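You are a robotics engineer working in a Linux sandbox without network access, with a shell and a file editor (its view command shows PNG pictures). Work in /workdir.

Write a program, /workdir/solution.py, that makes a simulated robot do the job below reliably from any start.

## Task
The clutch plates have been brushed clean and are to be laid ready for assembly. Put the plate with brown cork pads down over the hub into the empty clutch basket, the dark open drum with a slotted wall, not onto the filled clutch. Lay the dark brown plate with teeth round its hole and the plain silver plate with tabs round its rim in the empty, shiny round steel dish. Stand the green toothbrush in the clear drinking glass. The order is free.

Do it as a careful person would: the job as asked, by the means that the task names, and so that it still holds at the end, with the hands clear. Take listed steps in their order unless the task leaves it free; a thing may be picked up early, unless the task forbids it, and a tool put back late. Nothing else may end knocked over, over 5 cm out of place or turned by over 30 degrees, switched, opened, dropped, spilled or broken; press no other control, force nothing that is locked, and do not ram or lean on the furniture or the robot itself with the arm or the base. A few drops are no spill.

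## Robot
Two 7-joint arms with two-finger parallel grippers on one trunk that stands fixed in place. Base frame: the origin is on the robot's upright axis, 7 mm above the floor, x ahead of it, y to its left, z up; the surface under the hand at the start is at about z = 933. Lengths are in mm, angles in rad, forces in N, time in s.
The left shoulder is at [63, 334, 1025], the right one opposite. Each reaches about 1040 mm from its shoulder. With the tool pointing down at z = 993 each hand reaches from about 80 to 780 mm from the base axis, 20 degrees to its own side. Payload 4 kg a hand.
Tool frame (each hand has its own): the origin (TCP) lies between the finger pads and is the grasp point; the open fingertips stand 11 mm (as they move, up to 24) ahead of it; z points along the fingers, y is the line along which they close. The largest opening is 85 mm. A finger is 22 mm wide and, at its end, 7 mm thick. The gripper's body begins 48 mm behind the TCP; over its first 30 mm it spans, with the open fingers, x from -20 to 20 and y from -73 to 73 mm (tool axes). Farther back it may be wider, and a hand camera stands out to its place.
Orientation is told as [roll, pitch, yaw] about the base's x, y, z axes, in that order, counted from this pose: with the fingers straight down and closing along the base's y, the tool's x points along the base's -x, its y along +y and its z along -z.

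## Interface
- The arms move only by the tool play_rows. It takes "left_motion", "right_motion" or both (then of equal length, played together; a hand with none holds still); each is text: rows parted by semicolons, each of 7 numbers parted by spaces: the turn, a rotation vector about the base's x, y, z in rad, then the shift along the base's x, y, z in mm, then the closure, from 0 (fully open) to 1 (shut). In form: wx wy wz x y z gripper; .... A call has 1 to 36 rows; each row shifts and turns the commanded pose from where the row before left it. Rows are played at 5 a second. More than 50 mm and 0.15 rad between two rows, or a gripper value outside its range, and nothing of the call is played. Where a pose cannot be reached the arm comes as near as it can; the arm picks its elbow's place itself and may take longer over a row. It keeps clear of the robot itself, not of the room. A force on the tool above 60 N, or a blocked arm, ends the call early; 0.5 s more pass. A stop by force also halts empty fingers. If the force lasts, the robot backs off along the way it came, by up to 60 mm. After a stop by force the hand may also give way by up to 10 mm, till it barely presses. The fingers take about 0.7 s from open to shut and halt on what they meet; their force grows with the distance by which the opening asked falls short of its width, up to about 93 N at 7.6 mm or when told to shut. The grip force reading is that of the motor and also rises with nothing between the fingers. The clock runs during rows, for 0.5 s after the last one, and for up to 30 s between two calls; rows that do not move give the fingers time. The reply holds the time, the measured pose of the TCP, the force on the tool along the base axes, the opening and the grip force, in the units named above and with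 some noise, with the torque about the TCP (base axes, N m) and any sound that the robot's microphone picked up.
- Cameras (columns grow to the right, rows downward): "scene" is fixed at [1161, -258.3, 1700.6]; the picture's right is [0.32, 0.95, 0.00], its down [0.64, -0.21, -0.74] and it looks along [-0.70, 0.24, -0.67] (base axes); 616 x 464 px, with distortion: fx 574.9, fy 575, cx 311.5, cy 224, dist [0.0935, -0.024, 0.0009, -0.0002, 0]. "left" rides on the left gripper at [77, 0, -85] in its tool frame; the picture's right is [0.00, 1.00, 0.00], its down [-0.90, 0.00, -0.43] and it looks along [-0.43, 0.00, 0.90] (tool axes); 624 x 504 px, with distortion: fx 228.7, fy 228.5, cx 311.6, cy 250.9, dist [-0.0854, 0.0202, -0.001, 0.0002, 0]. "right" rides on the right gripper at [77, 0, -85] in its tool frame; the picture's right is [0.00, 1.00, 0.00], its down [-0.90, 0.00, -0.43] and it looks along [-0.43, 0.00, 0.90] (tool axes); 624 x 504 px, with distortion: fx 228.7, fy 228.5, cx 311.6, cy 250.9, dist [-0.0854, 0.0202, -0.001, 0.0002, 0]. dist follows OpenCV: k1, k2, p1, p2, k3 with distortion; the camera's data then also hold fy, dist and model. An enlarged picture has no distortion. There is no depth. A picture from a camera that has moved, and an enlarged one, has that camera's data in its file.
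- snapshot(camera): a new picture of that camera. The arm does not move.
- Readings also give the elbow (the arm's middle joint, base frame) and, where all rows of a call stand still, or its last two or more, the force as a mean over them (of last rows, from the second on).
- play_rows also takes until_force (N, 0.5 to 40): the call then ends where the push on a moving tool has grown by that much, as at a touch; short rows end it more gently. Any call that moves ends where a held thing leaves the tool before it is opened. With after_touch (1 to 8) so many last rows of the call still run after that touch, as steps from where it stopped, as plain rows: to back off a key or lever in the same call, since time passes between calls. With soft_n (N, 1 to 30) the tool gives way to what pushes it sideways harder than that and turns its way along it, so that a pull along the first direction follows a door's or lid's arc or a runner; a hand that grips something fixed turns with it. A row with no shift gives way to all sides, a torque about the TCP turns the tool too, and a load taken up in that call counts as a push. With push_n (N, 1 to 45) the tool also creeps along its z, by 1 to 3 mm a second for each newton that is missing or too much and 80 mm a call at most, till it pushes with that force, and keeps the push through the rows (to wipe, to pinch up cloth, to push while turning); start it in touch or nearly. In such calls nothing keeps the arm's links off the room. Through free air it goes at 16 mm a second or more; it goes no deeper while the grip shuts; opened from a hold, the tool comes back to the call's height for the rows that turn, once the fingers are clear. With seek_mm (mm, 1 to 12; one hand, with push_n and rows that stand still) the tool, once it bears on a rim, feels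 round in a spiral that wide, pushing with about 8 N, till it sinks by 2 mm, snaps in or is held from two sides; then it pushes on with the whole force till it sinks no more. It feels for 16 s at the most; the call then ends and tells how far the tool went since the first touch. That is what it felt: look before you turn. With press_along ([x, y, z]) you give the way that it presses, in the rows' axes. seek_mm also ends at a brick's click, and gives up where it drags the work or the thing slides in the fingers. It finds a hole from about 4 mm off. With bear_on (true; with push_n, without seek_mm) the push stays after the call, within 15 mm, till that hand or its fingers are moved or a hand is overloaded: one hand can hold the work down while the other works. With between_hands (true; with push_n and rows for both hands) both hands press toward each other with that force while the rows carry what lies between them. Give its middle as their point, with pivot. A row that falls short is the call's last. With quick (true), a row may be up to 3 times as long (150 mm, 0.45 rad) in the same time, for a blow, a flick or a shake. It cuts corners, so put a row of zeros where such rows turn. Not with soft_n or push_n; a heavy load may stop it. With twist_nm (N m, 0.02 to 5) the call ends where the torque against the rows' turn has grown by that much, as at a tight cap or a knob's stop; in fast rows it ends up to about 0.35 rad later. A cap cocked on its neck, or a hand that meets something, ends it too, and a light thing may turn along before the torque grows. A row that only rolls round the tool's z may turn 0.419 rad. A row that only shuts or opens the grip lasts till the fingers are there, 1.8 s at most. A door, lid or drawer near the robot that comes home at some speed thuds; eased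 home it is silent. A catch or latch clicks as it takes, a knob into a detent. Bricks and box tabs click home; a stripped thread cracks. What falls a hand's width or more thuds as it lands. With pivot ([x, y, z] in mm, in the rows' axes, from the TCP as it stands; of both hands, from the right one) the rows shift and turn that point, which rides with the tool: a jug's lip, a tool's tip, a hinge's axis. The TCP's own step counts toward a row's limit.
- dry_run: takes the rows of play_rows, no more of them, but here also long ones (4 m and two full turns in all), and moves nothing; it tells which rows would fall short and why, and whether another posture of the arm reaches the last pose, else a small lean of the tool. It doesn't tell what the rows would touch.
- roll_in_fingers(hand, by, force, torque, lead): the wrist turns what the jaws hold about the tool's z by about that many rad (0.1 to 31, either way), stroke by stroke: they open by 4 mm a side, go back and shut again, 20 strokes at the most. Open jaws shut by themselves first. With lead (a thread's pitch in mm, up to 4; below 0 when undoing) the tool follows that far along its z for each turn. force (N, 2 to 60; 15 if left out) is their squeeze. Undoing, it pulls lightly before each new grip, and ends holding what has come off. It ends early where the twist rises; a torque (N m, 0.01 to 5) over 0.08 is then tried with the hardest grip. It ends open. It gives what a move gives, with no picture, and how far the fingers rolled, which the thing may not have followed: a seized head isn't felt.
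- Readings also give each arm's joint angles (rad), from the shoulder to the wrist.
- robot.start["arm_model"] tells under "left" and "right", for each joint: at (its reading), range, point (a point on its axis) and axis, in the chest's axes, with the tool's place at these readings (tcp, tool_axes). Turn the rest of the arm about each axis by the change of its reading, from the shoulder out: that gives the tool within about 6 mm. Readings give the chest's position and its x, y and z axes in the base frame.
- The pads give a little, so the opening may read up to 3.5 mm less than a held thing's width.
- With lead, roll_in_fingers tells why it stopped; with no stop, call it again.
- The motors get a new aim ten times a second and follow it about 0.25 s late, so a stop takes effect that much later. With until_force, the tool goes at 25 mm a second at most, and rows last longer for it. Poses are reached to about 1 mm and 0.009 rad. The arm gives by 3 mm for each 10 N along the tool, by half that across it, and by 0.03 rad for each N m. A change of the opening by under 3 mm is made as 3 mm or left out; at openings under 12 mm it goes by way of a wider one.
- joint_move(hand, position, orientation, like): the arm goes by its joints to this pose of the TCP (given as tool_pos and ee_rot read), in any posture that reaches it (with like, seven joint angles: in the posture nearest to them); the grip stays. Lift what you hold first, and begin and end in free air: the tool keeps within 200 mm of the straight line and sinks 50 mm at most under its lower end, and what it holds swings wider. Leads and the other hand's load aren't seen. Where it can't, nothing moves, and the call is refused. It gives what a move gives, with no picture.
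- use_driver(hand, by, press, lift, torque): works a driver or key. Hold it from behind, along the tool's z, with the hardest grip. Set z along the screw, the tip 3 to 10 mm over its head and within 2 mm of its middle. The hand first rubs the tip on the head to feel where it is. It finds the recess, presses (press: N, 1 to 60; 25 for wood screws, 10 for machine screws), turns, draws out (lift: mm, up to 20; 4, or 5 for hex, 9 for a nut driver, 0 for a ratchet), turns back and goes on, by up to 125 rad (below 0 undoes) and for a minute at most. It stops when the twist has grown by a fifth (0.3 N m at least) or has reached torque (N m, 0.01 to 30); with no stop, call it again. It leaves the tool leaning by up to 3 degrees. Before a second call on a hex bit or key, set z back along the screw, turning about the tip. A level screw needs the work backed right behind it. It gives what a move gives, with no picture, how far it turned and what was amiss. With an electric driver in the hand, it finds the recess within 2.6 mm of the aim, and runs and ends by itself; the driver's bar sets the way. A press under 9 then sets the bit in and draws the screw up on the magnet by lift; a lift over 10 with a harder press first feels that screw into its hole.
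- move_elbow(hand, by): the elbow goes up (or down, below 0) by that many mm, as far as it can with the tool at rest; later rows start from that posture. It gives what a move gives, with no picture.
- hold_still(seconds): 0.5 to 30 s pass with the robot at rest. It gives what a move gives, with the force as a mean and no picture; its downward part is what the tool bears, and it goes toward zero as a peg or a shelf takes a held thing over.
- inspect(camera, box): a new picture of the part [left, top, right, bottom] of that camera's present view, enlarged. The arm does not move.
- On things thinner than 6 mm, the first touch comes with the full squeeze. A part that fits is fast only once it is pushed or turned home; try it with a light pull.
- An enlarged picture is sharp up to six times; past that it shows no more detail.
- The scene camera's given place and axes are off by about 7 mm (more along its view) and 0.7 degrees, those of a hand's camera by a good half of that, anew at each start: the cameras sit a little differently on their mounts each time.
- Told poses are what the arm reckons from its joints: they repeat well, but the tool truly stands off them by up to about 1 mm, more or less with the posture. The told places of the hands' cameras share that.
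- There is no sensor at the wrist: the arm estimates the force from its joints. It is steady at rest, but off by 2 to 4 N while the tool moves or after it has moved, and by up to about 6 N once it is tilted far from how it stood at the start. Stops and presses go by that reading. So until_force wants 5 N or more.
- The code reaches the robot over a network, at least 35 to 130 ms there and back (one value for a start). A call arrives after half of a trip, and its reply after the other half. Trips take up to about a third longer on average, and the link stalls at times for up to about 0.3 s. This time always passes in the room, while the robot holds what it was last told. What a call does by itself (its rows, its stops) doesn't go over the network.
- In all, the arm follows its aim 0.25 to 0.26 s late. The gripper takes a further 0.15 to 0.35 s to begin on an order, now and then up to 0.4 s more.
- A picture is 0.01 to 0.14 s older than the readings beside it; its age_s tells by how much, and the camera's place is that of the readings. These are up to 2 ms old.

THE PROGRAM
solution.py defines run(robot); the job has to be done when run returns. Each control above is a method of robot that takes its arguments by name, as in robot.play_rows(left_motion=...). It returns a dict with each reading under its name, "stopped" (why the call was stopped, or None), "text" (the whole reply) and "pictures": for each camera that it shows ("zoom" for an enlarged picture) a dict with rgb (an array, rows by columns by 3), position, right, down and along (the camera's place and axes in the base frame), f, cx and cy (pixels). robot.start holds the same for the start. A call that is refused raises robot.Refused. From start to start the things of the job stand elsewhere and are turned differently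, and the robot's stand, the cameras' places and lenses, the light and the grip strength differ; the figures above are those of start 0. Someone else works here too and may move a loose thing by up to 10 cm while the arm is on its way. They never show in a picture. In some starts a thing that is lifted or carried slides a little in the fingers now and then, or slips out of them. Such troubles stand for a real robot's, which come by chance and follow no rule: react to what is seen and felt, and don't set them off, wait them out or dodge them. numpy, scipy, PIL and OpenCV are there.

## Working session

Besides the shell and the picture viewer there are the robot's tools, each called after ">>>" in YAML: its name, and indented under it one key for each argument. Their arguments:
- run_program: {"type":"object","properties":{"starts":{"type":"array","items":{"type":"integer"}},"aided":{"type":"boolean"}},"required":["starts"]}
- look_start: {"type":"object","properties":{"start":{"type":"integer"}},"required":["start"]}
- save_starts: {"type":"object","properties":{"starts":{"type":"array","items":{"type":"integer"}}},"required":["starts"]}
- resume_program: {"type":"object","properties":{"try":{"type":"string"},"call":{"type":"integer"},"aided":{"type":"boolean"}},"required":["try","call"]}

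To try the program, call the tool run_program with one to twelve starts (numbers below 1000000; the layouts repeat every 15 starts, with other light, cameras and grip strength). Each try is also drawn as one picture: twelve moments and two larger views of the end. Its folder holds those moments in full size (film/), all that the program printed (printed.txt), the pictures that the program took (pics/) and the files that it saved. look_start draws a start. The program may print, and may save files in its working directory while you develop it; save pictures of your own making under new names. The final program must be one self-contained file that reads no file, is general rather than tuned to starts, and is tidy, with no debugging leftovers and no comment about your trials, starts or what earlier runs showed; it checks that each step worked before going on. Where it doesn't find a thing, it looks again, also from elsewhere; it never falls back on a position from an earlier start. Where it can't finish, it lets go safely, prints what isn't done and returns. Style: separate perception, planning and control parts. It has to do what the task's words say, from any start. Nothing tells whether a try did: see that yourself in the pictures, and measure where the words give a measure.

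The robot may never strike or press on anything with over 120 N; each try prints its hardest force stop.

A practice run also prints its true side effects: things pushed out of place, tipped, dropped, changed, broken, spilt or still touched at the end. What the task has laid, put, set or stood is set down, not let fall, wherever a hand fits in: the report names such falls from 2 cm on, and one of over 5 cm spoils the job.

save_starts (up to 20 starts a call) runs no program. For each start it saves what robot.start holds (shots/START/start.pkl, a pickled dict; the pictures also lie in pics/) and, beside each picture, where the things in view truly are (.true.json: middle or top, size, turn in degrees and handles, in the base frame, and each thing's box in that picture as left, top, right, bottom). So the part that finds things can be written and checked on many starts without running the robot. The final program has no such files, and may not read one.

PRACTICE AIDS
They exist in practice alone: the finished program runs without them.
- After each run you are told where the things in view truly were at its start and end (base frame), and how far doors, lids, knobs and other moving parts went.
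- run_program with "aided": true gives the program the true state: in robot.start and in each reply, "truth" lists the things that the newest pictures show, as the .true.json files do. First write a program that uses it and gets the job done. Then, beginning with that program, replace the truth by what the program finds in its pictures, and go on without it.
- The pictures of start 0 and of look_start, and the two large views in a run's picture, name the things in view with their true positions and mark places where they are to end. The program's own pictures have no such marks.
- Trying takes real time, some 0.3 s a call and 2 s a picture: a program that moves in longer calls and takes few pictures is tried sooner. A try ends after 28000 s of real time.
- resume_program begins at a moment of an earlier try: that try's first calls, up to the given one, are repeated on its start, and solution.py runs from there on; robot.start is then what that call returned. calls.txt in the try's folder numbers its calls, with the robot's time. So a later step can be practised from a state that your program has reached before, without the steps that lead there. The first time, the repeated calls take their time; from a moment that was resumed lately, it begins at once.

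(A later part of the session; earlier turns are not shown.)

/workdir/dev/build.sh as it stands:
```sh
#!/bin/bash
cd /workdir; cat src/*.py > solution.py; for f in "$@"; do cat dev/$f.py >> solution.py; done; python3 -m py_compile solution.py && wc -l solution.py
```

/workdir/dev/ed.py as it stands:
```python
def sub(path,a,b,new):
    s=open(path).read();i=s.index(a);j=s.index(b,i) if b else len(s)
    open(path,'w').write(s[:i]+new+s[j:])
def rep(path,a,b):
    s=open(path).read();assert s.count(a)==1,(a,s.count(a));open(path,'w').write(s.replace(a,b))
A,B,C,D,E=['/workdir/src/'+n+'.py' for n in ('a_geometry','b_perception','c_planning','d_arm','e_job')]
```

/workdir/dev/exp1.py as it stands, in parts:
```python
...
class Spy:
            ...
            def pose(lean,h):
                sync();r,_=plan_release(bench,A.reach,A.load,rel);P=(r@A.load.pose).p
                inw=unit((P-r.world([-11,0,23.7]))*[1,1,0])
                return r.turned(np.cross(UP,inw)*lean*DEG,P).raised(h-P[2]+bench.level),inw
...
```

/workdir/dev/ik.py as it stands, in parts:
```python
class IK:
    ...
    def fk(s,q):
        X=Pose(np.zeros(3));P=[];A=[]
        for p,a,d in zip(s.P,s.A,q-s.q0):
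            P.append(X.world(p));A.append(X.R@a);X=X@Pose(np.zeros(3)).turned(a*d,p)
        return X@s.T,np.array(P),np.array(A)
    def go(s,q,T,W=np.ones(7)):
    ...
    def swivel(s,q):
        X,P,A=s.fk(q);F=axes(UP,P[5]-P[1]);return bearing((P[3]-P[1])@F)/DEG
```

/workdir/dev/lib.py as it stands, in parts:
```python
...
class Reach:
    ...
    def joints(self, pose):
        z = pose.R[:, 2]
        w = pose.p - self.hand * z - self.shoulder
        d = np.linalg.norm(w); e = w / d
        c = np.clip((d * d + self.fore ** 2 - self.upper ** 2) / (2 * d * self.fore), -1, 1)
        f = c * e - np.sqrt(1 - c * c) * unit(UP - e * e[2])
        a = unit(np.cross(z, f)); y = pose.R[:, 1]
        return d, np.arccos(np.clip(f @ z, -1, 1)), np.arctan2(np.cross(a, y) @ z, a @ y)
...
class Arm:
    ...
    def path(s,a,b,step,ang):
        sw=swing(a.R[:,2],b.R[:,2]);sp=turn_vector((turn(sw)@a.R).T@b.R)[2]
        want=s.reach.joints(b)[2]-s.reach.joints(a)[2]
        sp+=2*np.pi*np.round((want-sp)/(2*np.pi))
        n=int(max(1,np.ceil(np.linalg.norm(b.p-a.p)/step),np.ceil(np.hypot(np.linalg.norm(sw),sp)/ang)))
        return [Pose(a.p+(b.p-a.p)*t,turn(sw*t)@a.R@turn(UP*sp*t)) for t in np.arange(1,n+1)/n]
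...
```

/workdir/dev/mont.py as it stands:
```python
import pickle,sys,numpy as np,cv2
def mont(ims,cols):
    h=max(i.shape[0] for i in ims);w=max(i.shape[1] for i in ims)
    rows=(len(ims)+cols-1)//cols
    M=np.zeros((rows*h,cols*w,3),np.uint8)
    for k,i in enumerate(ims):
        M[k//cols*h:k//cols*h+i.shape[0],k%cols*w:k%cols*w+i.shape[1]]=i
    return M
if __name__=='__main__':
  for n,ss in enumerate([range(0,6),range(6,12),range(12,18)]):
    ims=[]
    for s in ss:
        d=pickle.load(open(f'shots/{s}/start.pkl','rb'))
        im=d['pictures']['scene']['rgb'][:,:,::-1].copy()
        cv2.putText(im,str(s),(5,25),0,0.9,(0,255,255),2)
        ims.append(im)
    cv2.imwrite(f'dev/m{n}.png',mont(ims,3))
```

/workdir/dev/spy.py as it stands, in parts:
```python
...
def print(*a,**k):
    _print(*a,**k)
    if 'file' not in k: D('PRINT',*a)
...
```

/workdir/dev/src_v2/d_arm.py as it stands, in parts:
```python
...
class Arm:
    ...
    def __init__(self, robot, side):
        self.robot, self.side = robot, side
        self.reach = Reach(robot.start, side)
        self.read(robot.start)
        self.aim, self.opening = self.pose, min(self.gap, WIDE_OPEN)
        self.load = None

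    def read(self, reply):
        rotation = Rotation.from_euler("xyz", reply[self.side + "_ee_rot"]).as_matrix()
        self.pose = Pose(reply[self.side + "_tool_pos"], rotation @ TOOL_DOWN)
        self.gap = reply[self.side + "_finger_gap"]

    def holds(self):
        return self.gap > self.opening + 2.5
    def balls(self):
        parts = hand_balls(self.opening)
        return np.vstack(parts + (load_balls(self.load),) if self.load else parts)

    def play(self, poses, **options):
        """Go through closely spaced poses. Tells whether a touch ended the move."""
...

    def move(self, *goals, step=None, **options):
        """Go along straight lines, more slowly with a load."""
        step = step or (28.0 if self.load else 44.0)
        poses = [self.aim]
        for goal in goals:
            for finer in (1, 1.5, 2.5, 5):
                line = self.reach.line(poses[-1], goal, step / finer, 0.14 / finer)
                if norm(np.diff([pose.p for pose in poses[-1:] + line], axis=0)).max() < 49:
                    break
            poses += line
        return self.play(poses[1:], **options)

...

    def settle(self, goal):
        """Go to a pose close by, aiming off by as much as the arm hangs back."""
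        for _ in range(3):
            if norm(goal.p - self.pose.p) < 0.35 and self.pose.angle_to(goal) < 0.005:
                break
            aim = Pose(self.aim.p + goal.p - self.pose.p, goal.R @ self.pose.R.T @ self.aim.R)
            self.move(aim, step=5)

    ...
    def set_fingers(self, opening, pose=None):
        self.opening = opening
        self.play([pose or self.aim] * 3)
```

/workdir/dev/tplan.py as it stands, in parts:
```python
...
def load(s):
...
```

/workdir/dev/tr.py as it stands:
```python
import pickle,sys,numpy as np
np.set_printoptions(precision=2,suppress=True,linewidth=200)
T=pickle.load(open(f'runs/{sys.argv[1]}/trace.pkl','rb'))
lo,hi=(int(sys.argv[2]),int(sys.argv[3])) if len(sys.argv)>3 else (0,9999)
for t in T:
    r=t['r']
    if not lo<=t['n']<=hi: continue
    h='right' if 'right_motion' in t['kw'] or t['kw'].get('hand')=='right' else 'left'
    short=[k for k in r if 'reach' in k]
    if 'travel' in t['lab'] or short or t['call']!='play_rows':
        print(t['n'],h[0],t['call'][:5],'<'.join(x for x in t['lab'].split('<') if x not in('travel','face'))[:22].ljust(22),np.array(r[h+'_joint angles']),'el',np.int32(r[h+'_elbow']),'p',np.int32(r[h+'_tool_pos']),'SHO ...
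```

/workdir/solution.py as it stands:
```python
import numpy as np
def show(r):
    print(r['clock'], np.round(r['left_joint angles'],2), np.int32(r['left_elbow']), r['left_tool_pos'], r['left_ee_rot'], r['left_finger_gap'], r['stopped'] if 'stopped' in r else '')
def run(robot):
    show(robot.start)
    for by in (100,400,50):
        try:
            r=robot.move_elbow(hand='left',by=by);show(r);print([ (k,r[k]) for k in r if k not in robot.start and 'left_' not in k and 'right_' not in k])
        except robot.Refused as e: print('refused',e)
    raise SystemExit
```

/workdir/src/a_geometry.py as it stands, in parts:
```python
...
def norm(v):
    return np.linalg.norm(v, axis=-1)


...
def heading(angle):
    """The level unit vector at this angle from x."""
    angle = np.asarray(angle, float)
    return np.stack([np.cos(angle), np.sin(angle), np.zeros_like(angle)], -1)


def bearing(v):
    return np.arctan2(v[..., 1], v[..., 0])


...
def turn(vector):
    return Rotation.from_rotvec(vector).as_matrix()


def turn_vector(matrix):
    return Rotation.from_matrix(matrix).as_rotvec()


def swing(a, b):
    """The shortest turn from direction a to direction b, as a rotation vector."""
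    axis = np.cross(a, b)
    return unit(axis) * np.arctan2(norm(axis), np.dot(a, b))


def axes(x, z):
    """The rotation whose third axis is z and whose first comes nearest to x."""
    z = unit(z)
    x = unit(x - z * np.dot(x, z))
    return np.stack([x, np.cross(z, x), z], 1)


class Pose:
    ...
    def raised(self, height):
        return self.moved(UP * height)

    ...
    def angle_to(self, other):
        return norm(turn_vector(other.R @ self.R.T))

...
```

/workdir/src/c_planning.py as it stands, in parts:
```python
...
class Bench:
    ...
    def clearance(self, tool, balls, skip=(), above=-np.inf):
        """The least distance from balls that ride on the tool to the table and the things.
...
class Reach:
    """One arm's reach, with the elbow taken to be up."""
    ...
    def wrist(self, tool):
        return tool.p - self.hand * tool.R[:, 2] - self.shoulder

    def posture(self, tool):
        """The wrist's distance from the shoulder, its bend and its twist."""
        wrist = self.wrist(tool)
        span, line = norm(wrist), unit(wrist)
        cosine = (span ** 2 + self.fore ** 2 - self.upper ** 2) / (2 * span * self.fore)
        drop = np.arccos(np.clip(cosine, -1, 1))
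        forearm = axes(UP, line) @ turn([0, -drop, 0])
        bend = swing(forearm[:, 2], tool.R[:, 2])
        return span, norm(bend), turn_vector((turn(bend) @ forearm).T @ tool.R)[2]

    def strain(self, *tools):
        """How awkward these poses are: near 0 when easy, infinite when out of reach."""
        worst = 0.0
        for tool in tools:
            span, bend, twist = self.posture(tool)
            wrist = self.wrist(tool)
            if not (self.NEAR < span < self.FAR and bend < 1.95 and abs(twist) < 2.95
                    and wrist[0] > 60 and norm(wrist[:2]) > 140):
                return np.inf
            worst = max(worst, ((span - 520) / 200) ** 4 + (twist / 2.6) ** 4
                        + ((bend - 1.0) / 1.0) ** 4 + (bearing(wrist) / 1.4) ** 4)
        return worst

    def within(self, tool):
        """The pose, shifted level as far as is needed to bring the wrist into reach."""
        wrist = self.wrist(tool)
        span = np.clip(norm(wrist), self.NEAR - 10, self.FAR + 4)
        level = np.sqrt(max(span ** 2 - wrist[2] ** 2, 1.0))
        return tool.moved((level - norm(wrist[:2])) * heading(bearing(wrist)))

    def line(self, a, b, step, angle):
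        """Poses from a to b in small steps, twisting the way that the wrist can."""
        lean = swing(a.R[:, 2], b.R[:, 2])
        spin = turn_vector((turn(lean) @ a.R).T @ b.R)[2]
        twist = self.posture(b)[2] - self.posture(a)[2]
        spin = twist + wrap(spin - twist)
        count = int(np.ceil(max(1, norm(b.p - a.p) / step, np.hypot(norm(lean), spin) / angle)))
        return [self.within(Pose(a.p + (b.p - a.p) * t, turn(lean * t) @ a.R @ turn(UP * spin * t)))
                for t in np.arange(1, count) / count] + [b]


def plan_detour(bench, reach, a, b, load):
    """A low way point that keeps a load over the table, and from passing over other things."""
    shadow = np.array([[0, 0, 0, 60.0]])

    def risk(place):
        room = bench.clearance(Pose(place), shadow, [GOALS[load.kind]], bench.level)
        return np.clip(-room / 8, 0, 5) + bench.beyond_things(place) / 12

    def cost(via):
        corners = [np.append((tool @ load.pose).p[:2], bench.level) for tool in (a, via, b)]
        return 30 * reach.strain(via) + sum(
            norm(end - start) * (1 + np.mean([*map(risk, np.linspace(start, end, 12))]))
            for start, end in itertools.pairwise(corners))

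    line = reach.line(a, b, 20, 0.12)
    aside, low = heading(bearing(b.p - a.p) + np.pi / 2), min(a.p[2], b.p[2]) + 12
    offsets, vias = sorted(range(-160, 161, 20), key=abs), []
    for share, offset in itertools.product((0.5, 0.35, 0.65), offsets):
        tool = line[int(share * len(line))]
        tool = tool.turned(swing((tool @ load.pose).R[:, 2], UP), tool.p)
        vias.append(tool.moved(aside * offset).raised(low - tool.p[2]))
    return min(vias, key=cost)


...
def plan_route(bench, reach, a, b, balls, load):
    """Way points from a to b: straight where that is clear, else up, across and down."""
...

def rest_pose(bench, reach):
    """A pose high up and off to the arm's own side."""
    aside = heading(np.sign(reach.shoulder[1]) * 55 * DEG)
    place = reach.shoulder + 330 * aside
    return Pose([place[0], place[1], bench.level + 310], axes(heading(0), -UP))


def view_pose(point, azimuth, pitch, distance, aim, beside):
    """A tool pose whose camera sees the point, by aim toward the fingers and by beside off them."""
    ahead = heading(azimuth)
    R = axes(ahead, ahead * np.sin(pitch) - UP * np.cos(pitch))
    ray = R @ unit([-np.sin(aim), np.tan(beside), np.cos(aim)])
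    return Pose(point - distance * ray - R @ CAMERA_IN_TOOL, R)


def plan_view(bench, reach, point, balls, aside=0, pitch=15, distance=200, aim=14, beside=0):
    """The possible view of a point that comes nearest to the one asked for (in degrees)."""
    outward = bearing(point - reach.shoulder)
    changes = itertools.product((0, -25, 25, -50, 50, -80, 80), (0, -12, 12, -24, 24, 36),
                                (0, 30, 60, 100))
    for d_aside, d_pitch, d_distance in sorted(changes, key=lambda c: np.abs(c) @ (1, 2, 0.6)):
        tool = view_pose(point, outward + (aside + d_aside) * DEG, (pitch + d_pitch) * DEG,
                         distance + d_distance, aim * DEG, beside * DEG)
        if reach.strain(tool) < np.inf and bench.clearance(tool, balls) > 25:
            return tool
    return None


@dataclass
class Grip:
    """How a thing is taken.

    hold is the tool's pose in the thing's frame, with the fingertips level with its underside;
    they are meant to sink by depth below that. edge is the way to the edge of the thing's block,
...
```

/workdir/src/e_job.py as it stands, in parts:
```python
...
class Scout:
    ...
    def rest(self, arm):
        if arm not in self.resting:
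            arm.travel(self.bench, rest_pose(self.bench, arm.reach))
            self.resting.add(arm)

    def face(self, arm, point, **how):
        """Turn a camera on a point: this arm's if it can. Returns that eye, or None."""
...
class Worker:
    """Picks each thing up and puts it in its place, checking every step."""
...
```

```bash
cd /workdir && cat > /tmp/e.py <<'EOF'
exec(open('/workdir/dev/ed.py').read())
sub(C,'    def posture(self, tool):','    def within(self, tool):','''    def posture(self, tool):
        """The wrist's bend, its twist, and the part of the twist that its last joint makes."""
        span = norm(self.wrist(tool))
        cosine = (span ** 2 + self.fore ** 2 - self.upper ** 2) / (2 * span * self.fore)
        forearm = axes(UP, self.wrist(tool)) @ turn([0, -np.arccos(np.clip(cosine, -1, 1)), 0])
        hand = forearm.T @ tool.R
        bend = swing(UP, hand[:, 2])
        return norm(bend), turn_vector(turn(-bend) @ hand)[2], -bearing(hand[2])

    def strain(self, *tools):
        """How awkward these poses are: near 0 when easy, infinite when out of reach."""
        worst = 0.0
        for tool in tools:
            wrist, (bend, *twists) = self.wrist(tool), self.posture(tool)
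            span, twist = norm(wrist), np.abs(twists).max()
            if not (self.NEAR < span < self.FAR and bend < 1.95 and twist < 2.95
                    and wrist[0] > 60 and norm(wrist[:2]) > 140):
                return np.inf
            worst = max(worst, ((span - 520) / 200) ** 4 + (twist / 2.6) ** 4
                        + (bend - 1.0) ** 4 + (bearing(wrist) / 1.4) ** 4)
        return worst

''')
rep(C,'twist = self.posture(b)[2] - self.posture(a)[2]','twist = self.posture(b)[1] - self.posture(a)[1]')
rep(C,'return 30 * reach.strain(via) + sum(','return 30 * reach.strain(via, via.raised(60)) + sum(')
rep(C,'itertools.product((0.5, 0.35, 0.65), offsets)','itertools.product((0.5, 0.35, 0.65, 0.2, 0.05), offsets)')
sub(C,'def rest_pose(','def view_pose(','''def upright_pose(bench, reach, azimuth):
    """A pose high up in this direction from the shoulder, with the upper arm about upright."""
    place = reach.shoulder + 310 * heading(azimuth)
    return Pose([*place[:2], bench.level + 290], axes(heading(azimuth), -UP))


''')
rep(E,'''            arm.travel(self.bench, rest_pose(self.bench, arm.reach))
''','''            arm.travel(self.bench, upright_pose(self.bench, arm.reach, arm.outward * 55 * DEG))
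''')
rep(D,'''        self.reach = Reach(robot.start, side)
''','''        self.reach = Reach(robot.start, side)
        self.outward = np.sign(self.reach.shoulder[1])
''')
rep(D,'''        self.gap = reply[self.side + "_finger_gap"]
''','''        self.gap = reply[self.side + "_finger_gap"]
        self.joints = np.array(reply[self.side + "_joint angles"])
''')
sub(D,'    def move(self, *goals','    def settle(','''    def path(self, goals, step=None):
        """Closely spaced poses along straight lines; with a load they are closer."""
        step = step or (28.0 if self.load else 44.0)
        poses = [self.aim]
        for goal in goals:
            for finer in (1, 1.5, 2.5, 5):
                line = self.reach.line(poses[-1], goal, step / finer, 0.14 / finer)
                if norm(np.diff([pose.p for pose in poses[-1:] + line], axis=0)).max() < 49:
                    break
            poses += line
        return poses[1:]

    def move(self, *goals, step=None, **options):
        return self.play(self.path(goals, step), **options)

    def travel(self, bench, goal):
        """Go over the things to a pose, and unwind the joints if they get near their ends."""
        if self.load or abs(self.joints[[2, 4]]).max() < 2.2:
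            with suppress(OutOfReach):
                return self.go_in_stages(bench, goal)
        self.unwind(bench)
        return self.go_in_stages(bench, goal)

    def go_in_stages(self, bench, goal):
        """Turning the hand drags the elbow aside, so that is lifted again after every radian."""
        poses = self.path(plan_route(bench, self.reach, self.aim, goal, self.balls(), self.load))
        turns = np.cumsum([a.angle_to(b) for a, b in itertools.pairwise([self.aim, *poses])])
        marks = np.linspace(0, turns[-1], 2 + int(turns[-1] / 1.2))[:-1]
        for first, last in itertools.pairwise([*np.searchsorted(turns, marks), len(poses)]):
            self.play(poses[first:last])
            if abs(self.joints[2]) > 0.55 and abs(np.sin(self.joints[1:3]).prod()) > 0.12:
                with suppress(self.robot.Refused):
                    self.read(self.robot.move_elbow(hand=self.side, by=400))

    def unwind(self, bench):
        """Go up to where the joints can swing into their middle posture, and let them."""
        azimuth = np.clip(bearing(self.aim.p - self.reach.shoulder), -1, 1)
        goal = upright_pose(bench, self.reach, azimuth)
        with suppress(OutOfReach):
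            self.go_in_stages(bench, goal)
        orientation = Rotation.from_matrix(goal.R @ TOOL_DOWN).as_euler("xyz").tolist()
        middle = [float(-self.outward * azimuth), 0, 0, 1.3, 0, 1.85, 0]
        self.read(self.robot.joint_move(hand=self.side, position=goal.p.tolist(),
                                        orientation=orientation, like=middle))
        self.aim = self.pose

''')
EOF
python3 /tmp/e.py && cat > dev/x_el.py <<'EOF'
def run(robot):
    _S.append(Spy(robot));w=Worker(_S[0]);a=w.arm
    def show(t): print(t,_S[0].last['clock'],np.round(a.joints,2).tolist(),np.int32(_S[0].last['left_elbow']),(a.pose.p-a.aim.p),'%.3f'%a.pose.angle_to(a.aim),np.round(a.reach.posture(a.aim),2).tolist())
    show('start');a.set_fingers(40);a.move(a.aim.raised(100));show('up')
    for P,az in(((500,150),70),((500,150),-70),((430,336),0),((400,0),60),((400,0),-60),((300,337),60),((300,337),-60),((830,246),0),((383,-430),0),((430,336),-40),((600,100),0)):
        n=_S[0].n;w.scout.face(a,np.array([*P,1000.]),aside=az,pitch=35,distance=280,aim=5);show([t['call'][:4] for t in _TR if t['n']>n])
    b=w.arms[1];b.unwind(w.bench);print(b.joints)
    w.scout.rest(a);show('rest')
EOF
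dev/build.sh spy x_el
```

```text
1907 solution.py
```

>>> resume_program:
  try: "020_start21"
  call: 170
  aided: true

```text
start 21: the program crashed; ended at 224 s after 0 calls; force stops 0; side effects: cork plate is still touched; picture: runs/023_start21/film.png
truly, at the start (base frame, mm): cork-lined clutch plate middle [830.0, 246.0, 943.0], turned 6.0 degrees; clutch basket top [495.0, 167.0, 944.0], turned -88.0 degrees; toothed clutch plate middle [432.0, -35.0, 987.0], turned -88.0 degrees; steel parts dish middle [656.0, 133.0, 962.0], turned -88.0 degrees; tabbed clutch plate middle [429.0, 336.0, 992.0], turned -88.0 degrees; green toothbrush middle [300.0, 337.0, 948.0], turned -91.0 degrees; tumbler middle [441.0, -204.0, 987.0], turned -60.0 degrees; wood offcut middle [432.0, -35.0, 964.0], turned 2.0 degrees; wood offcut middle [458.0, 346.0, 966.0], turned -88.0 degrees; empty clutch basket middle [495.0, 167.0, 966.0], turned -88.0 degrees; hardwood board middle [688.0, -74.0, 947.0], turned -88.0 degrees; red rag middle [710.0, -44.0, 958.0], its own corners [[573.0, -11.0, 953.0], [652.0, -139.0, 954.0], [830.0, -118.0, 952.0], [721.0, 56.0, 953.0]], 54% lying open
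truly, at the end (base frame, mm): cork-lined clutch plate middle [831.0, 246.0, 952.0], turned 6.0 degrees; clutch basket top [495.0, 167.0, 944.0], turned -88.0 degrees; toothed clutch plate middle [653.0, 129.0, 957.0], turned -130.0 degrees; steel parts dish middle [656.0, 133.0, 962.0], turned -88.0 degrees; tabbed clutch plate middle [660.0, 133.0, 956.0], turned -49.0 degrees; green toothbrush middle [300.0, 337.0, 948.0], turned -91.0 degrees; tumbler middle [441.0, -204.0, 987.0], turned -60.0 degrees; assembled clutch middle [923.0, 112.0, 968.0], turned -76.0 degrees; carburettor body middle [901.0, 391.0, 971.0], turned -110.0 degrees; gear cluster middle [987.0, 237.0, 985.0], turned -88.0 degrees; idle screw of the near carburettor middle [932.0, 377.0, 995.0], turned to 0.0 degrees (shut 0.0, open 720.0); carburettor body middle [1026.0, 389.0, 971.0], turned -88.0 degrees; red rag middle [710.0, -44.0, 958.0], its own corners [[573.0, -11.0, 953.0], [652.0, -139.0, 954.0], [830.0, -118.0, 952.0], [721.0, 56.0, 953.0]], 54% lying open; empty clutch basket middle [495.0, 167.0, 966.0], turned -88.0 degrees; hardwood board middle [688.0, -74.0, 947.0], turned -88.0 degrees; wood offcut middle [458.0, 346.0, 966.0], turned -88.0 degrees
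truly, parts that move: idle screw of the near carburettor turns from 0 (shut) to 720 (open) degrees: 0 at the start, 0 to 0 on the way, 0 at the end
Traceback (most recent call last):
  File "solution.py", line 1901, in run
    _S.append(Spy(robot));w=Worker(_S[0]);a=w.arm
                            ~~~~~~^^^^^^^
  File "solution.py", line 1863, in g
    r=f(*a,**k);after(r,*a,**k);return r
  File "solution.py", line 1560, in __init__
    self.scout = Scout(robot, self.arms)
                 ~~~~~^^^^^^^^^^^^^^^^^^
  File "solution.py", line 1397, in __init__
    self.eyes = {arm: Eye(robot, arm) for arm in arms}
                      ~~~^^^^^^^^^^^^
  File "solution.py", line 1355, in __init__
    self.mount = arm.pose.inverse() @ camera_pose(robot.start["pictures"][arm.side])
                                                  ~~~~~~~~~~~~~~~~~~~~~~~^^^^^^^^^^
KeyError: 'left'
```

```bash
cd /workdir && sed -i '1i Eye.__init__=lambda *a:None' dev/x_el.py && dev/build.sh spy x_el
```

```text
1908 solution.py
```

>>> resume_program:
  try: "020_start21"
  call: 170
  aided: true

```text
start 21: the program ran to its end; ended at 324 s after 41 calls; force stops 0; side effects: none; picture: runs/024_start21/film.png
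truly, at the start (base frame, mm): cork-lined clutch plate middle [830.0, 246.0, 943.0], turned 6.0 degrees; clutch basket top [495.0, 167.0, 944.0], turned -88.0 degrees; toothed clutch plate middle [432.0, -35.0, 987.0], turned -88.0 degrees; steel parts dish middle [656.0, 133.0, 962.0], turned -88.0 degrees; tabbed clutch plate middle [429.0, 336.0, 992.0], turned -88.0 degrees; green toothbrush middle [300.0, 337.0, 948.0], turned -91.0 degrees; tumbler middle [441.0, -204.0, 987.0], turned -60.0 degrees; wood offcut middle [432.0, -35.0, 964.0], turned 2.0 degrees; wood offcut middle [458.0, 346.0, 966.0], turned -88.0 degrees; empty clutch basket middle [495.0, 167.0, 966.0], turned -88.0 degrees; hardwood board middle [688.0, -74.0, 947.0], turned -88.0 degrees; red rag middle [710.0, -44.0, 958.0], its own corners [[573.0, -11.0, 953.0], [652.0, -139.0, 954.0], [830.0, -118.0, 952.0], [721.0, 56.0, 953.0]], 54% lying open
truly, at the end (base frame, mm): cork-lined clutch plate middle [831.0, 246.0, 943.0], turned 6.0 degrees; clutch basket top [495.0, 167.0, 944.0], turned -88.0 degrees; toothed clutch plate middle [653.0, 129.0, 957.0], turned -130.0 degrees; steel parts dish middle [656.0, 133.0, 962.0], turned -88.0 degrees; tabbed clutch plate middle [660.0, 133.0, 956.0], turned -49.0 degrees; green toothbrush middle [300.0, 337.0, 948.0], turned -91.0 degrees; tumbler middle [441.0, -204.0, 987.0], turned -60.0 degrees; wood offcut middle [458.0, 346.0, 966.0], turned -88.0 degrees; oiling brush middle [538.0, -497.0, 949.0], turned 92.0 degrees
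truly, parts that move: idle screw of the near carburettor turns from 0 (shut) to 720 (open) degrees: 0 at the start, 0 to 0 on the way, 0 at the end
start 223.9 [2.54, -1.4, 1.34, 1.09, 1.2, 1.14, 0.46] [ 406  557 1101] [0. 0. 0.] 0.000 [0.98, 0.63, 1.47]
up 226.7 [2.6, -1.25, 1.29, 0.88, 1.1, 1.3, 0.5] [ 406  525 1164] [-0.2  1.1 -0.2] 0.002 [1.17, 0.52, 1.26]
['play', 'play', 'move', 'play', 'play', 'move', 'join', 'play', 'play'] 248.3 [1.35, 0.41, 0.4, 1.28, 0.43, 1.63, -1.8] [ 103  166 1410] [-0.4  0.6 -0.8] 0.006 [1.7, -1.35, -1.92]
['play', 'play', 'play'] 254.4 [-0.48, 0.42, -0.26, 1.26, -0.48, 1.65, 1.85] [ 206  413 1410] [ 0.2  0.5 -1. ] 0.006 [1.7, 1.35, 1.92]
['play', 'play'] 257.6 [-0.85, -0.4, 0.16, 2.07, -0.55, 1.39, 1.5] [ -50  212 1412] [ 0.3 -0.8 -0.6] 0.002 [1.47, 1.0, 1.61]
['play', 'move'] 265.5 [0.9, 0.28, -0.58, 1.3, 0.55, 1.66, -1.71] [ 134  245 1430] [-0.2 -0.7 -1.6] 0.004 [1.6, -1.18, -1.58]
['play', 'play', 'move'] 271.7 [-0.41, 0.32, -0.61, 1.44, -0.43, 1.49, 1.69] [ 176  387 1425] [-0.2 -0.  -0.2] 0.004 [1.57, 1.25, 1.85]
['play', 'play', 'play', 'move'] 279.5 [-0.31, -0.07, -1.48, 1.77, 0.4, 1.75, -2.23] [  22  328 1444] [-1.  -1.2 -0.9] 0.006 [1.81, -1.93, -2.36]
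['play', 'play'] 284.8 [1.31, -1.31, 0.48, 1.81, 0.48, 1.89, 0.31] [ -39  723 1135] [-1.  -0.8 -1. ] 0.007 [1.81, 1.93, 2.36]
['play', 'move'] 290.2 [2.7, -0.37, 2.4, 1.41, 0.39, 0.86, -0.25] [ 202  378 1417] [-1.8 -1.  -0.2] 0.007 [0.82, -0.0, -0.0]
['play', 'join', 'play', 'play', 'move'] 305.6 [1.4, 0.45, 0.39, 1.22, -0.27, 0.9, 0.18] [  98  149 1402] [-0.4 -1.   0. ] 0.006 [0.89, -0.0, -0.0]
['play', 'move'] 313.5 [-0.12, -0.26, 0.74, 1.94, -0.44, 1.39, 1.6] [ -47  324 1432] [-0.3 -1.3 -0.3] 0.005 [1.53, 1.24, 1.84]
['play'] 316.0 [-0.21, -0.13, -0.52, 1.88, -0.16, 0.77, 0.16] [   0  324 1441] [ 0.4 -1.8 -0.1] 0.006 [0.77, 0.0, 0.0]
[-0.2  0.   0.8  1.3  0.   1.9  0. ]
rest 323.6 [-0.69, 0.01, 0.28, 1.26, -0.0, 1.87, 0.0] [  61  339 1445] [-0.1 -0.6  0.7] 0.005 [1.87, -0.0, -0.0]
```

```bash
cd /workdir && cat > dev/tik.py <<'EOF'
exec(open('/workdir/dev/data.py').read());exec(open('dev/ik.py').read())
np.set_printoptions(precision=2,suppress=True,linewidth=200)
rows=[]
for run in sorted(sum([glob.glob('runs/%s_*'%a) for a in sys.argv[1:]],[])):
    T=pickle.load(open(f'{run}/trace.pkl','rb'));st=pickle.load(open(f'shots/0/start.pkl','rb'));K=IK(st,'left')
    for a,b in itertools.pairwise(T):
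        if 'left_motion' in b['kw'] and 'travel' in b['lab']:
            q=np.array(a['r']['left_joint angles']);X=K.fk(q)[0];q1=q;Q=[q]
            R=b['kw']['left_motion'].split(';')
            for row in R:
                v=np.float64(row.split());X=Pose(X.p+v[3:6],turn(v[:3])@X.R);q1,e=K.go(q1,X);Q.append(q1)
            qt=np.array(b['r']['left_joint angles']);Q=np.array(Q)
            room=np.minimum(Q-K.rg[:,0],K.rg[:,1]-Q).min(0)
            rows.append((abs(q1-qt).max(),run[-11:],b['n'],room.argmin()+1,room.min(),K.swivel(q),K.swivel(q1),K.swivel(qt),b['r']['clock']-a['r']['clock']-.2*len(R),Q[:,5].max(),len(R)))
for r in sorted(rows,key=lambda r:r[4]):
    if r[0]>.15 or r[4]<.5: print('%.2f %s #%d j%d room %.2f sw %d model %d true %d extra %.1f j6 %.2f rows %d'%r)
print(len(rows))
EOF
python3 dev/tik.py 021 024
```

```text
0.17 024_start21 #7 j1 room -0.00 sw -48 model -59 true -45 extra 0.5 j6 2.04 rows 9
1.22 021_start24 #225 j4 room 0.00 sw -33 model -87 true -56 extra -0.6 j6 2.04 rows 21
1.17 021_start24 #252 j4 room 0.00 sw -35 model -93 true -59 extra -0.6 j6 2.04 rows 21
1.23 021_start24 #278 j4 room 0.00 sw -34 model -83 true -52 extra -0.5 j6 2.04 rows 21
1.15 021_start24 #305 j4 room 0.00 sw -39 model -95 true -60 extra -0.8 j6 2.04 rows 21
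0.80 024_start21 #6 j1 room 0.00 sw -13 model -62 true -48 extra 0.5 j6 1.99 rows 8
2.21 024_start21 #17 j6 room 0.00 sw -7 model 117 true -12 extra 4.8 j6 2.04 rows 11
0.24 021_start21 #53 j1 room 0.01 sw -18 model 13 true 19 extra 0.9 j6 1.25 rows 8
0.01 021_start21 #51 j1 room 0.01 sw -12 model -18 true -18 extra 1.1 j6 1.49 rows 10
0.03 021_start24 #227 j6 room 0.01 sw -56 model -31 true -33 extra 1.3 j6 2.03 rows 10
0.04 021_start24 #254 j6 room 0.01 sw -59 model -33 true -34 extra 1.3 j6 2.03 rows 10
0.03 021_start24 #280 j6 room 0.03 sw -52 model -32 true -33 extra 1.2 j6 2.01 rows 10
0.06 021_start24 #322 j6 room 0.08 sw -7 model 9 true 8 extra 1.9 j6 1.96 rows 22
0.08 021_start21 #246 j6 room 0.09 sw -20 model 0 true 0 extra 1.3 j6 1.96 rows 17
0.10 021_start23 #219 j6 room 0.10 sw -38 model -1 true 0 extra 1.3 j6 1.94 rows 21
0.05 024_start21 #27 j6 room 0.13 sw -38 model -141 true -138 extra 0.6 j6 1.91 rows 9
0.02 024_start21 #28 j6 room 0.15 sw -138 model -48 true -49 extra 0.5 j6 1.89 rows 13
0.06 024_start21 #30 j6 room 0.17 sw -16 model 2 true 3 extra 0.6 j6 1.87 rows 9
0.16 024_start21 #32 j6 room 0.17 sw -1 model 5 true 4 extra 0.8 j6 1.87 rows 6
0.02 021_start23 #205 j6 room 0.18 sw -1 model -32 true -30 extra 1.2 j6 1.87 rows 34
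0.01 021_start21 #2 j6 room 0.18 sw -11 model -10 true -10 extra 0.8 j6 1.87 rows 22
0.01 024_start21 #10 j6 room 0.18 sw 0 model 4 true 3 extra 0.6 j6 1.87 rows 5
0.02 024_start21 #41 j6 room 0.18 sw 3 model 0 true 0 extra 0.5 j6 1.86 rows 8
0.01 021_start23 #2 j6 room 0.18 sw 10 model -16 true -16 extra 0.6 j6 1.86 rows 26
0.01 021_start24 #2 j6 room 0.18 sw 0 model 1 true 2 extra 0.5 j6 1.86 rows 22
0.04 021_start21 #24 j4 room 0.23 sw 20 model 13 true 13 extra 1.0 j6 1.29 rows 8
0.27 021_start21 #26 j4 room 0.24 sw 13 model 23 true 16 extra 1.9 j6 1.68 rows 9
0.14 024_start21 #24 j6 room 0.28 sw 8 model 6 true 15 extra 0.6 j6 1.76 rows 9
0.23 024_start21 #26 j6 room 0.29 sw 7 model -26 true -38 extra 1.3 j6 1.75 rows 8
0.29 021_start24 #33 j6 room 0.30 sw -15 model -13 true -21 extra 0.9 j6 1.74 rows 8
0.36 021_start24 #31 j6 room 0.31 sw 0 model -3 true -15 extra 1.5 j6 1.73 rows 9
0.02 021_start21 #232 j6 room 0.31 sw -1 model -17 true -16 extra 1.0 j6 1.73 rows 26
0.38 021_start23 #30 j6 room 0.34 sw 15 model 17 true 6 extra 1.6 j6 1.70 rows 9
0.01 024_start21 #11 j6 room 0.34 sw 3 model 10 true 10 extra 0.5 j6 1.70 rows 7
0.25 024_start21 #14 j6 room 0.35 sw 0 model 0 true -7 extra 0.6 j6 1.70 rows 8
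0.27 021_start23 #32 j6 room 0.35 sw 6 model 2 true 0 extra 1.3 j6 1.69 rows 8
0.15 021_start23 #28 j4 room 0.36 sw 14 model 12 true 15 extra 1.1 j6 1.36 rows 8
0.02 021_start24 #25 j4 room 0.37 sw -15 model -18 true -17 extra 1.5 j6 1.47 rows 5
0.25 024_start21 #4 j1 room 0.37 sw -98 model -55 true -38 extra 1.0 j6 1.33 rows 7
0.01 021_start24 #27 j4 room 0.37 sw -17 model -2 true -2 extra 0.7 j6 1.47 rows 13
0.03 021_start21 #28 j6 room 0.38 sw 16 model 1 true 0 extra 1.4 j6 1.66 rows 8
0.03 024_start21 #19 j6 room 0.38 sw -12 model -1 true -1 extra 0.9 j6 1.66 rows 7
0.26 021_start24 #320 j4 room 0.39 sw 22 model 6 true -7 extra 0.7 j6 1.57 rows 8
0.01 024_start21 #15 j6 room 0.39 sw -7 model 0 true 0 extra 0.6 j6 1.65 rows 4
0.03 021_start24 #212 j4 room 0.39 sw -42 model -6 true -6 extra 1.0 j6 1.44 rows 10
1.23 021_start21 #57 j6 room 0.40 sw 14 model -18 true 46 extra 1.7 j6 1.64 rows 13
0.03 021_start24 #209 j4 room 0.40 sw -19 model -44 true -42 extra 1.2 j6 1.44 rows 12
0.09 021_start23 #9 j6 room 0.40 sw -16 model 20 true 17 extra 16.0 j6 1.64 rows 8
0.05 021_start23 #14 j6 room 0.41 sw 17 model 28 true 30 extra 5.1 j6 1.63 rows 7
0.01 024_start21 #12 j6 room 0.42 sw 10 model 3 true 3 extra 0.6 j6 1.63 rows 6
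0.02 021_start23 #189 j7 room 0.42 sw 0 model -1 true -1 extra 5.0 j6 1.02 rows 21
0.03 021_start24 #288 j4 room 0.42 sw -45 model -9 true -7 extra 1.0 j6 1.44 rows 10
0.07 021_start21 #7 j6 room 0.42 sw -10 model 14 true 12 extra 14.7 j6 1.62 rows 8
0.50 021_start21 #11 j6 room 0.42 sw 12 model 16 true 36 extra 4.3 j6 1.62 rows 6
0.01 021_start24 #285 j4 room 0.42 sw -33 model -45 true -45 extra 0.6 j6 1.44 rows 9
0.02 021_start24 #261 j4 room 0.43 sw -45 model -11 true -11 extra 1.0 j6 1.44 rows 10
0.01 021_start24 #12 j6 room 0.43 sw 1 model -2 true -3 extra 11.5 j6 1.61 rows 7
0.03 021_start21 #55 j3 room 0.43 sw 19 model 15 true 14 extra 1.0 j6 1.21 rows 2
0.01 021_start24 #7 j6 room 0.43 sw 2 model 1 true 1 extra 14.5 j6 1.61 rows 8
0.07 021_start21 #30 j4 room 0.44 sw 0 model 26 true 29 extra 0.9 j6 1.46 rows 7
0.04 024_start21 #35 j4 room 0.44 sw 11 model -101 true -98 extra 0.6 j6 1.41 rows 18
0.01 021_start24 #232 j4 room 0.44 sw -31 model -43 true -43 extra 0.8 j6 1.42 rows 9
0.02 021_start24 #235 j4 room 0.45 sw -43 model -6 true -7 extra 1.0 j6 1.42 rows 10
0.02 021_start24 #258 j4 room 0.45 sw -34 model -45 true -45 extra 0.6 j6 1.42 rows 9
0.01 021_start24 #29 j4 room 0.45 sw -2 model 0 true 0 extra 0.9 j6 1.42 rows 8
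0.03 024_start21 #16 j4 room 0.46 sw 0 model -6 true -7 extra 0.6 j6 1.44 rows 6
0.14 021_start24 #315 j4 room 0.47 sw -19 model 14 true 21 extra 0.7 j6 1.37 rows 7
0.03 021_start21 #188 j4 room 0.47 sw 3 model -19 true -18 extra 1.2 j6 1.47 rows 9
0.01 021_start21 #221 j4 room 0.47 sw 2 model 0 true 0 extra 4.2 j6 1.34 rows 14
0.09 021_start24 #290 j6 room 0.48 sw -7 model -19 true -16 extra 0.7 j6 1.56 rows 9
0.01 021_start21 #219 j4 room 0.48 sw -22 model 2 true 2 extra 1.2 j6 1.48 rows 13
0.11 021_start24 #237 j6 room 0.48 sw -7 model -19 true -15 extra 0.8 j6 1.56 rows 9
0.01 021_start24 #318 j4 room 0.49 sw 21 model 23 true 22 extra 0.9 j6 1.37 rows 4
0.02 021_start21 #186 j4 room 0.49 sw 0 model 4 true 3 extra 1.1 j6 1.46 rows 9
0.02 021_start21 #42 j6 room 0.50 sw 59 model 50 true 51 extra 0.9 j6 1.55 rows 8
0.77 021_start24 #292 j6 room 0.50 sw -16 model -28 true -80 extra 0.7 j6 1.55 rows 17
0.02 021_start24 #263 j6 room 0.50 sw -11 model -19 true -18 extra 0.8 j6 1.54 rows 9
0.84 021_start24 #239 j6 room 0.50 sw -15 model -23 true -75 extra 0.7 j6 1.54 rows 17
0.35 021_start24 #265 j6 room 0.50 sw -18 model -49 true -72 extra 0.8 j6 1.54 rows 17
0.46 024_start21 #20 j6 room 0.52 sw -1 model -6 true -18 extra 0.7 j6 1.53 rows 10
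0.45 021_start21 #172 j4 room 0.59 sw 4 model 5 true -8 extra 1.1 j6 0.92 rows 12
0.25 021_start21 #242 j6 room 0.60 sw -12 model -3 true 2 extra 1.1 j6 1.45 rows 7
0.24 021_start23 #24 j4 room 0.66 sw 4 model -6 true -17 extra 1.7 j6 1.33 rows 7
0.27 021_start24 #187 j4 room 0.69 sw 18 model -46 true -58 extra 1.2 j6 0.89 rows 21
0.49 024_start21 #13 j6 room 0.70 sw 3 model 4 true 0 extra 0.9 j6 1.34 rows 6
0.46 021_start23 #173 j4 room 0.71 sw 44 model -15 true -34 extra 1.2 j6 1.18 rows 23
0.67 021_start21 #244 j6 room 0.74 sw 2 model -1 true -20 extra 1.1 j6 1.30 rows 12
0.23 021_start21 #214 j4 room 0.77 sw -19 model -4 true -2 extra 0.6 j6 1.12 rows 11
0.16 021_start23 #182 j6 room 0.92 sw -32 model -7 true -4 extra 0.6 j6 1.12 rows 10
180
```

```bash
cd /workdir && python3 dev/tr.py 024_start21 | cut -c1-125 | sed 's/go_in_stages<[a-z<]* *//'
```

```text
3 r play_ [-0.1   0.    0.87  1.27  0.    1.87  0.02] el [  64 -338 1446] p [ 237 -583 1228]  
4 l play_ [ 2.71 -0.54  1.82  1.49  0.86  1.16 -0.91] el [ 257  406 1389] p [ 595  135 1101]  
5 l move_ [ 3.02 -0.33  2.48  1.48  0.41  0.96 -0.58] el [ 192  328 1425] p [ 595  135 1101] SHORT 
6 l play_ [ 3.06 -0.62  1.64  1.46  1.11  1.7  -1.72] el [ 299  338 1371] p [ 493   85 1116] SHORT 
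7 l play_ [ 2.42 -0.41  1.24  1.28  0.42  1.97 -0.52] el [ 186  428 1413] p [ 329  177 1228]  
8 l move_ [ 2.25 -0.22  1.4   1.28  0.23  1.89 -0.26] el [ 122  390 1436] p [ 330  178 1228] SHORT 
9 l joint unwind<run             [ 0.96  0.01  0.46  1.26 -0.01  1.87  0.01] el [  68  328 1446] p [ 329  177 1228]  
10 l play_ [ 1.13  0.13  0.34  1.32  0.23  1.7  -0.86] el [  90  280 1440] p [ 360  113 1182]  
11 l play_ [ 1.35  0.41  0.4   1.28  0.43  1.63 -1.8 ] el [ 103  166 1410] p [ 395   36 1127]  
12 l play_ [ 0.98  0.13  0.33  1.51  0.23  1.34 -0.76] el [  96  285 1442] p [ 431  120 1127]  
13 l play_ [ 0.14  0.11 -0.02  1.51 -0.21  1.32  0.59] el [ 106  329 1442] p [ 466  204 1128]  
14 l play_ [-0.48  0.42 -0.26  1.26 -0.48  1.65  1.85] el [ 206  413 1410] p [ 506  304 1127]  
15 l play_ [-0.63  0.02 -0.12  1.72 -0.53  1.44  1.67] el [  62  337 1445] p [ 410  345 1127]  
16 l play_ [-0.85 -0.4   0.15  2.07 -0.55  1.39  1.5 ] el [ -50  212 1412] p [ 289  398 1128]  
17 l play_ [ 0.9   0.28 -0.58  1.3   0.55  1.66 -1.71] el [ 134  245 1430] p [ 280  -35 1156]  
18 l move_ [ 0.9   0.28 -0.58  1.3   0.55  1.66 -1.71] el [ 134  245 1430] p [ 280  -34 1156] SHORT 
19 l play_ [ 0.28  0.04 -0.49  1.54 -0.02  1.3  -0.12] el [  76  332 1444] p [ 348   46 1145]  
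20 l play_ [-0.52  0.36 -0.77  1.44 -0.36  1.46  1.64] el [ 181  407 1420] p [ 437  149 1128]  
21 l move_ [-0.41  0.32 -0.61  1.44 -0.43  1.49  1.69] el [ 176  387 1425] p [ 437  149 1128] SHORT 
22 l play_ [-0.22  0.05 -0.52  1.58 -0.22  1.45  0.66] el [  76  340 1445] p [ 372  164 1127]  
23 l play_ [-0.1  -0.11 -0.75  1.69  0.12  1.51 -0.72] el [   6  331 1442] p [ 299  182 1128]  
24 l play_ [-0.37 -0.16 -1.43  1.77  0.36  1.71 -2.11] el [ -13  313 1439] p [ 225  200 1127]  
25 l move_ [-0.31 -0.07 -1.48  1.77  0.41  1.75 -2.23] el [  22  328 1444] p [ 225  200 1127] SHORT 
26 l play_ [ 0.81 -0.68  0.16  2.03  0.31  1.52 -0.67] el [-117  525 1352] p [ 221  333 1127]  
27 l play_ [ 1.31 -1.31  0.47  1.81  0.48  1.89  0.31] el [ -39  723 1135] p [ 218  467 1127]  
28 l play_ [ 2.44 -0.65  1.69  1.42  0.99  1.12 -0.65] el [ 258  483 1362] p [ 674  262 1128]  
29 l move_ [ 2.7  -0.37  2.4   1.41  0.39  0.86 -0.25] el [ 202  378 1417] p [ 674  261 1128] SHORT 
30 l play_ [ 2.34  0.01  2.3   1.28 -0.01  1.87  0.06] el [  66  314 1446] p [ 366  295 1227]  
31 l joint unwind<run             [ 1.56 -0.03  1.45  1.28  0.03  1.87  0.01] el [  71  334 1445] p [ 368  297 1227]  
32 l play_ [ 1.64  0.04  1.03  1.42 -0.18  1.47 -0.05] el [  66  306 1445] p [ 348   45 1185]  
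33 l play_ [ 1.64  0.52  0.84  1.23 -0.59  0.97  0.38] el [  53  118 1388] p [ 321 -289 1128]  
34 l move_ [ 1.4   0.45  0.39  1.22 -0.27  0.9   0.18] el [  98  149 1402] p [ 322 -289 1128] SHORT 
35 l play_ [ 1.08 -1.    0.74  1.94  0.46  1.39  0.32] el [ -98  645 1255] p [ 310  432 1128]  
36 l move_ [-0.12 -0.27  0.74  1.94 -0.44  1.39  1.6 ] el [ -47  324 1432] p [ 309  432 1128] SHORT 
37 l play_ [-0.21 -0.13 -0.52  1.88 -0.16  0.77  0.15] el [   0  324 1441] p [ 458  158 1128]  
39 r joint unwind<run<<module><_r [-0.17  0.    0.81  1.27  0.    1.87  0.02] el [  65 -338 1446] p [ 237 -584 1228]  
40 l play_ [-0.4  -0.25 -0.1   1.73 -0.26  1.38  0.14] el [ -37  295 1432] p [ 366  336 1170]  
41 l play_ [-0.69  0.01  0.28  1.26 -0.01  1.87  0.01] el [  61  339 1445] p [ 237  583 1228]  
```

```bash
cd /workdir && cat > /tmp/e.py <<'EOF'
exec(open('/workdir/dev/ed.py').read())
rep(C,'''                        + (bend - 1.0) ** 4 + (bearing(wrist) / 1.4) ** 4)
        return worst
''','''                        + (bend - 1.0) ** 4 + (bearing(wrist) / 1.4) ** 4
                        + (190 / norm(wrist[:2])) ** 6)
        return worst

    def swivel(self, tool, elbow):
        """By what angle the elbow has swung aside from its highest place."""
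        return abs(bearing((elbow - self.shoulder) @ axes(UP, self.wrist(tool))))

    def stages(self, start, poses):
        """A path cut into parts, in each of which the hand and the arm turn by a radian or so."""
        turns = np.cumsum([a.angle_to(b) + abs(bearing(self.wrist(b)) - bearing(self.wrist(a)))
                           for a, b in itertools.pairwise([start, *poses])])
        cuts = np.searchsorted(turns, np.linspace(0, turns[-1], 2 + int(turns[-1] / 1.4))[:-1])
        return [poses[first:last] for first, last in itertools.pairwise([*cuts, len(poses)])]
''')
sub(C,'def plan_view(','@dataclass\nclass Grip','''def plan_view(bench, reach, point, balls, aside=0, pitch=15, distance=200, aim=14, beside=0):
    """An easy view of a point that comes near to the one asked for (in degrees), or None."""
    outward = bearing(point - reach.shoulder)
    changes = itertools.product((0, -25, 25, -50, 50, -80, 80), (0, -12, 12, -24, 24, 36),
                                (0, 30, 60, 100))
    best, least = None, np.inf
    for cost, d_aside, d_pitch, d_distance in sorted((np.abs(c) @ (1, 2, 0.6), *c) for c in changes):
        if cost >= least:
            break
        tool = view_pose(point, outward + (aside + d_aside) * DEG, (pitch + d_pitch) * DEG,
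                         distance + d_distance, aim * DEG, beside * DEG)
        cost += 15 * reach.strain(tool)
        if cost < least and bench.clearance(tool, balls) > 25:
            best, least = tool, cost
    return best


''')
rep(C,'for cost, d_aside, d_pitch, d_distance in sorted((np.abs(c) @ (1, 2, 0.6), *c) for c in changes):','for cost, d_aside, d_pitch, further in sorted((np.abs(c) @ (1, 2, 0.6), *c) for c in changes):')
rep(C,'distance + d_distance, aim','distance + further, aim')
rep(D,'''        self.joints = np.array(reply[self.side + "_joint angles"])
''','''        self.joints = np.array(reply[self.side + "_joint angles"])
        self.elbow = np.array(reply[self.side + "_elbow"])
''')
rep(D,'0.14 / finer','0.135 / finer');rep(D,'.max() < 49','.max() < 47')
sub(D,'    def go_in_stages(','    def settle(','''    def go_in_stages(self, bench, goal):
        """Turning drags the elbow aside and down, so it is lifted again on the way."""
        route = plan_route(bench, self.reach, self.aim, goal, self.balls(), self.load)
        for poses in self.reach.stages(self.aim, self.path(route)):
            self.play(poses)
            if self.reach.swivel(self.pose, self.elbow) > 28 * DEG:
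                with suppress(self.robot.Refused):
                    self.read(self.robot.move_elbow(hand=self.side, by=400))
                    self.aim = self.pose

    def unwind(self, bench):
        """Go up to where the joints can swing into their middle posture, and let them."""
        azimuth = np.clip(bearing(self.aim.p - self.reach.shoulder), -1, 1)
        upright = upright_pose(bench, self.reach, azimuth)
        with suppress(OutOfReach):
            self.go_in_stages(bench, upright)
        self.read(self.robot.joint_move(
            hand=self.side, position=(upright.p + 130 * heading(azimuth)).tolist(),
            orientation=Rotation.from_matrix(upright.R @ TOOL_DOWN).as_euler("xyz").tolist(),
            like=[float(-self.outward * azimuth), 0.35, 0, 0.9, 0, 1.9, 0]))
        self.aim = self.pose

''')
rep(D,'.max() < 2.2:','.max() < 1.9:')
rep(C,'bench.level + 290]','bench.level + 280]')
EOF
python3 /tmp/e.py && sed -i 's/^    b=w.arms\[1\].*/    rg=np.random.default_rng(1)\n    for i in range(30):\n        w.scout.face(a,np.array([rg.uniform(280,600),rg.uniform(-100,400),960.]),aside=rg.choice([0,0,60,-60]),pitch=rg.choice([15,35]),distance=rg.choice([200,280]),aim=5)/' dev/x_el.py && sed -i '1i _LIMIT=900' dev/x_el.py && dev/build.sh spy x_el
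```

```text
1927 solution.py
```

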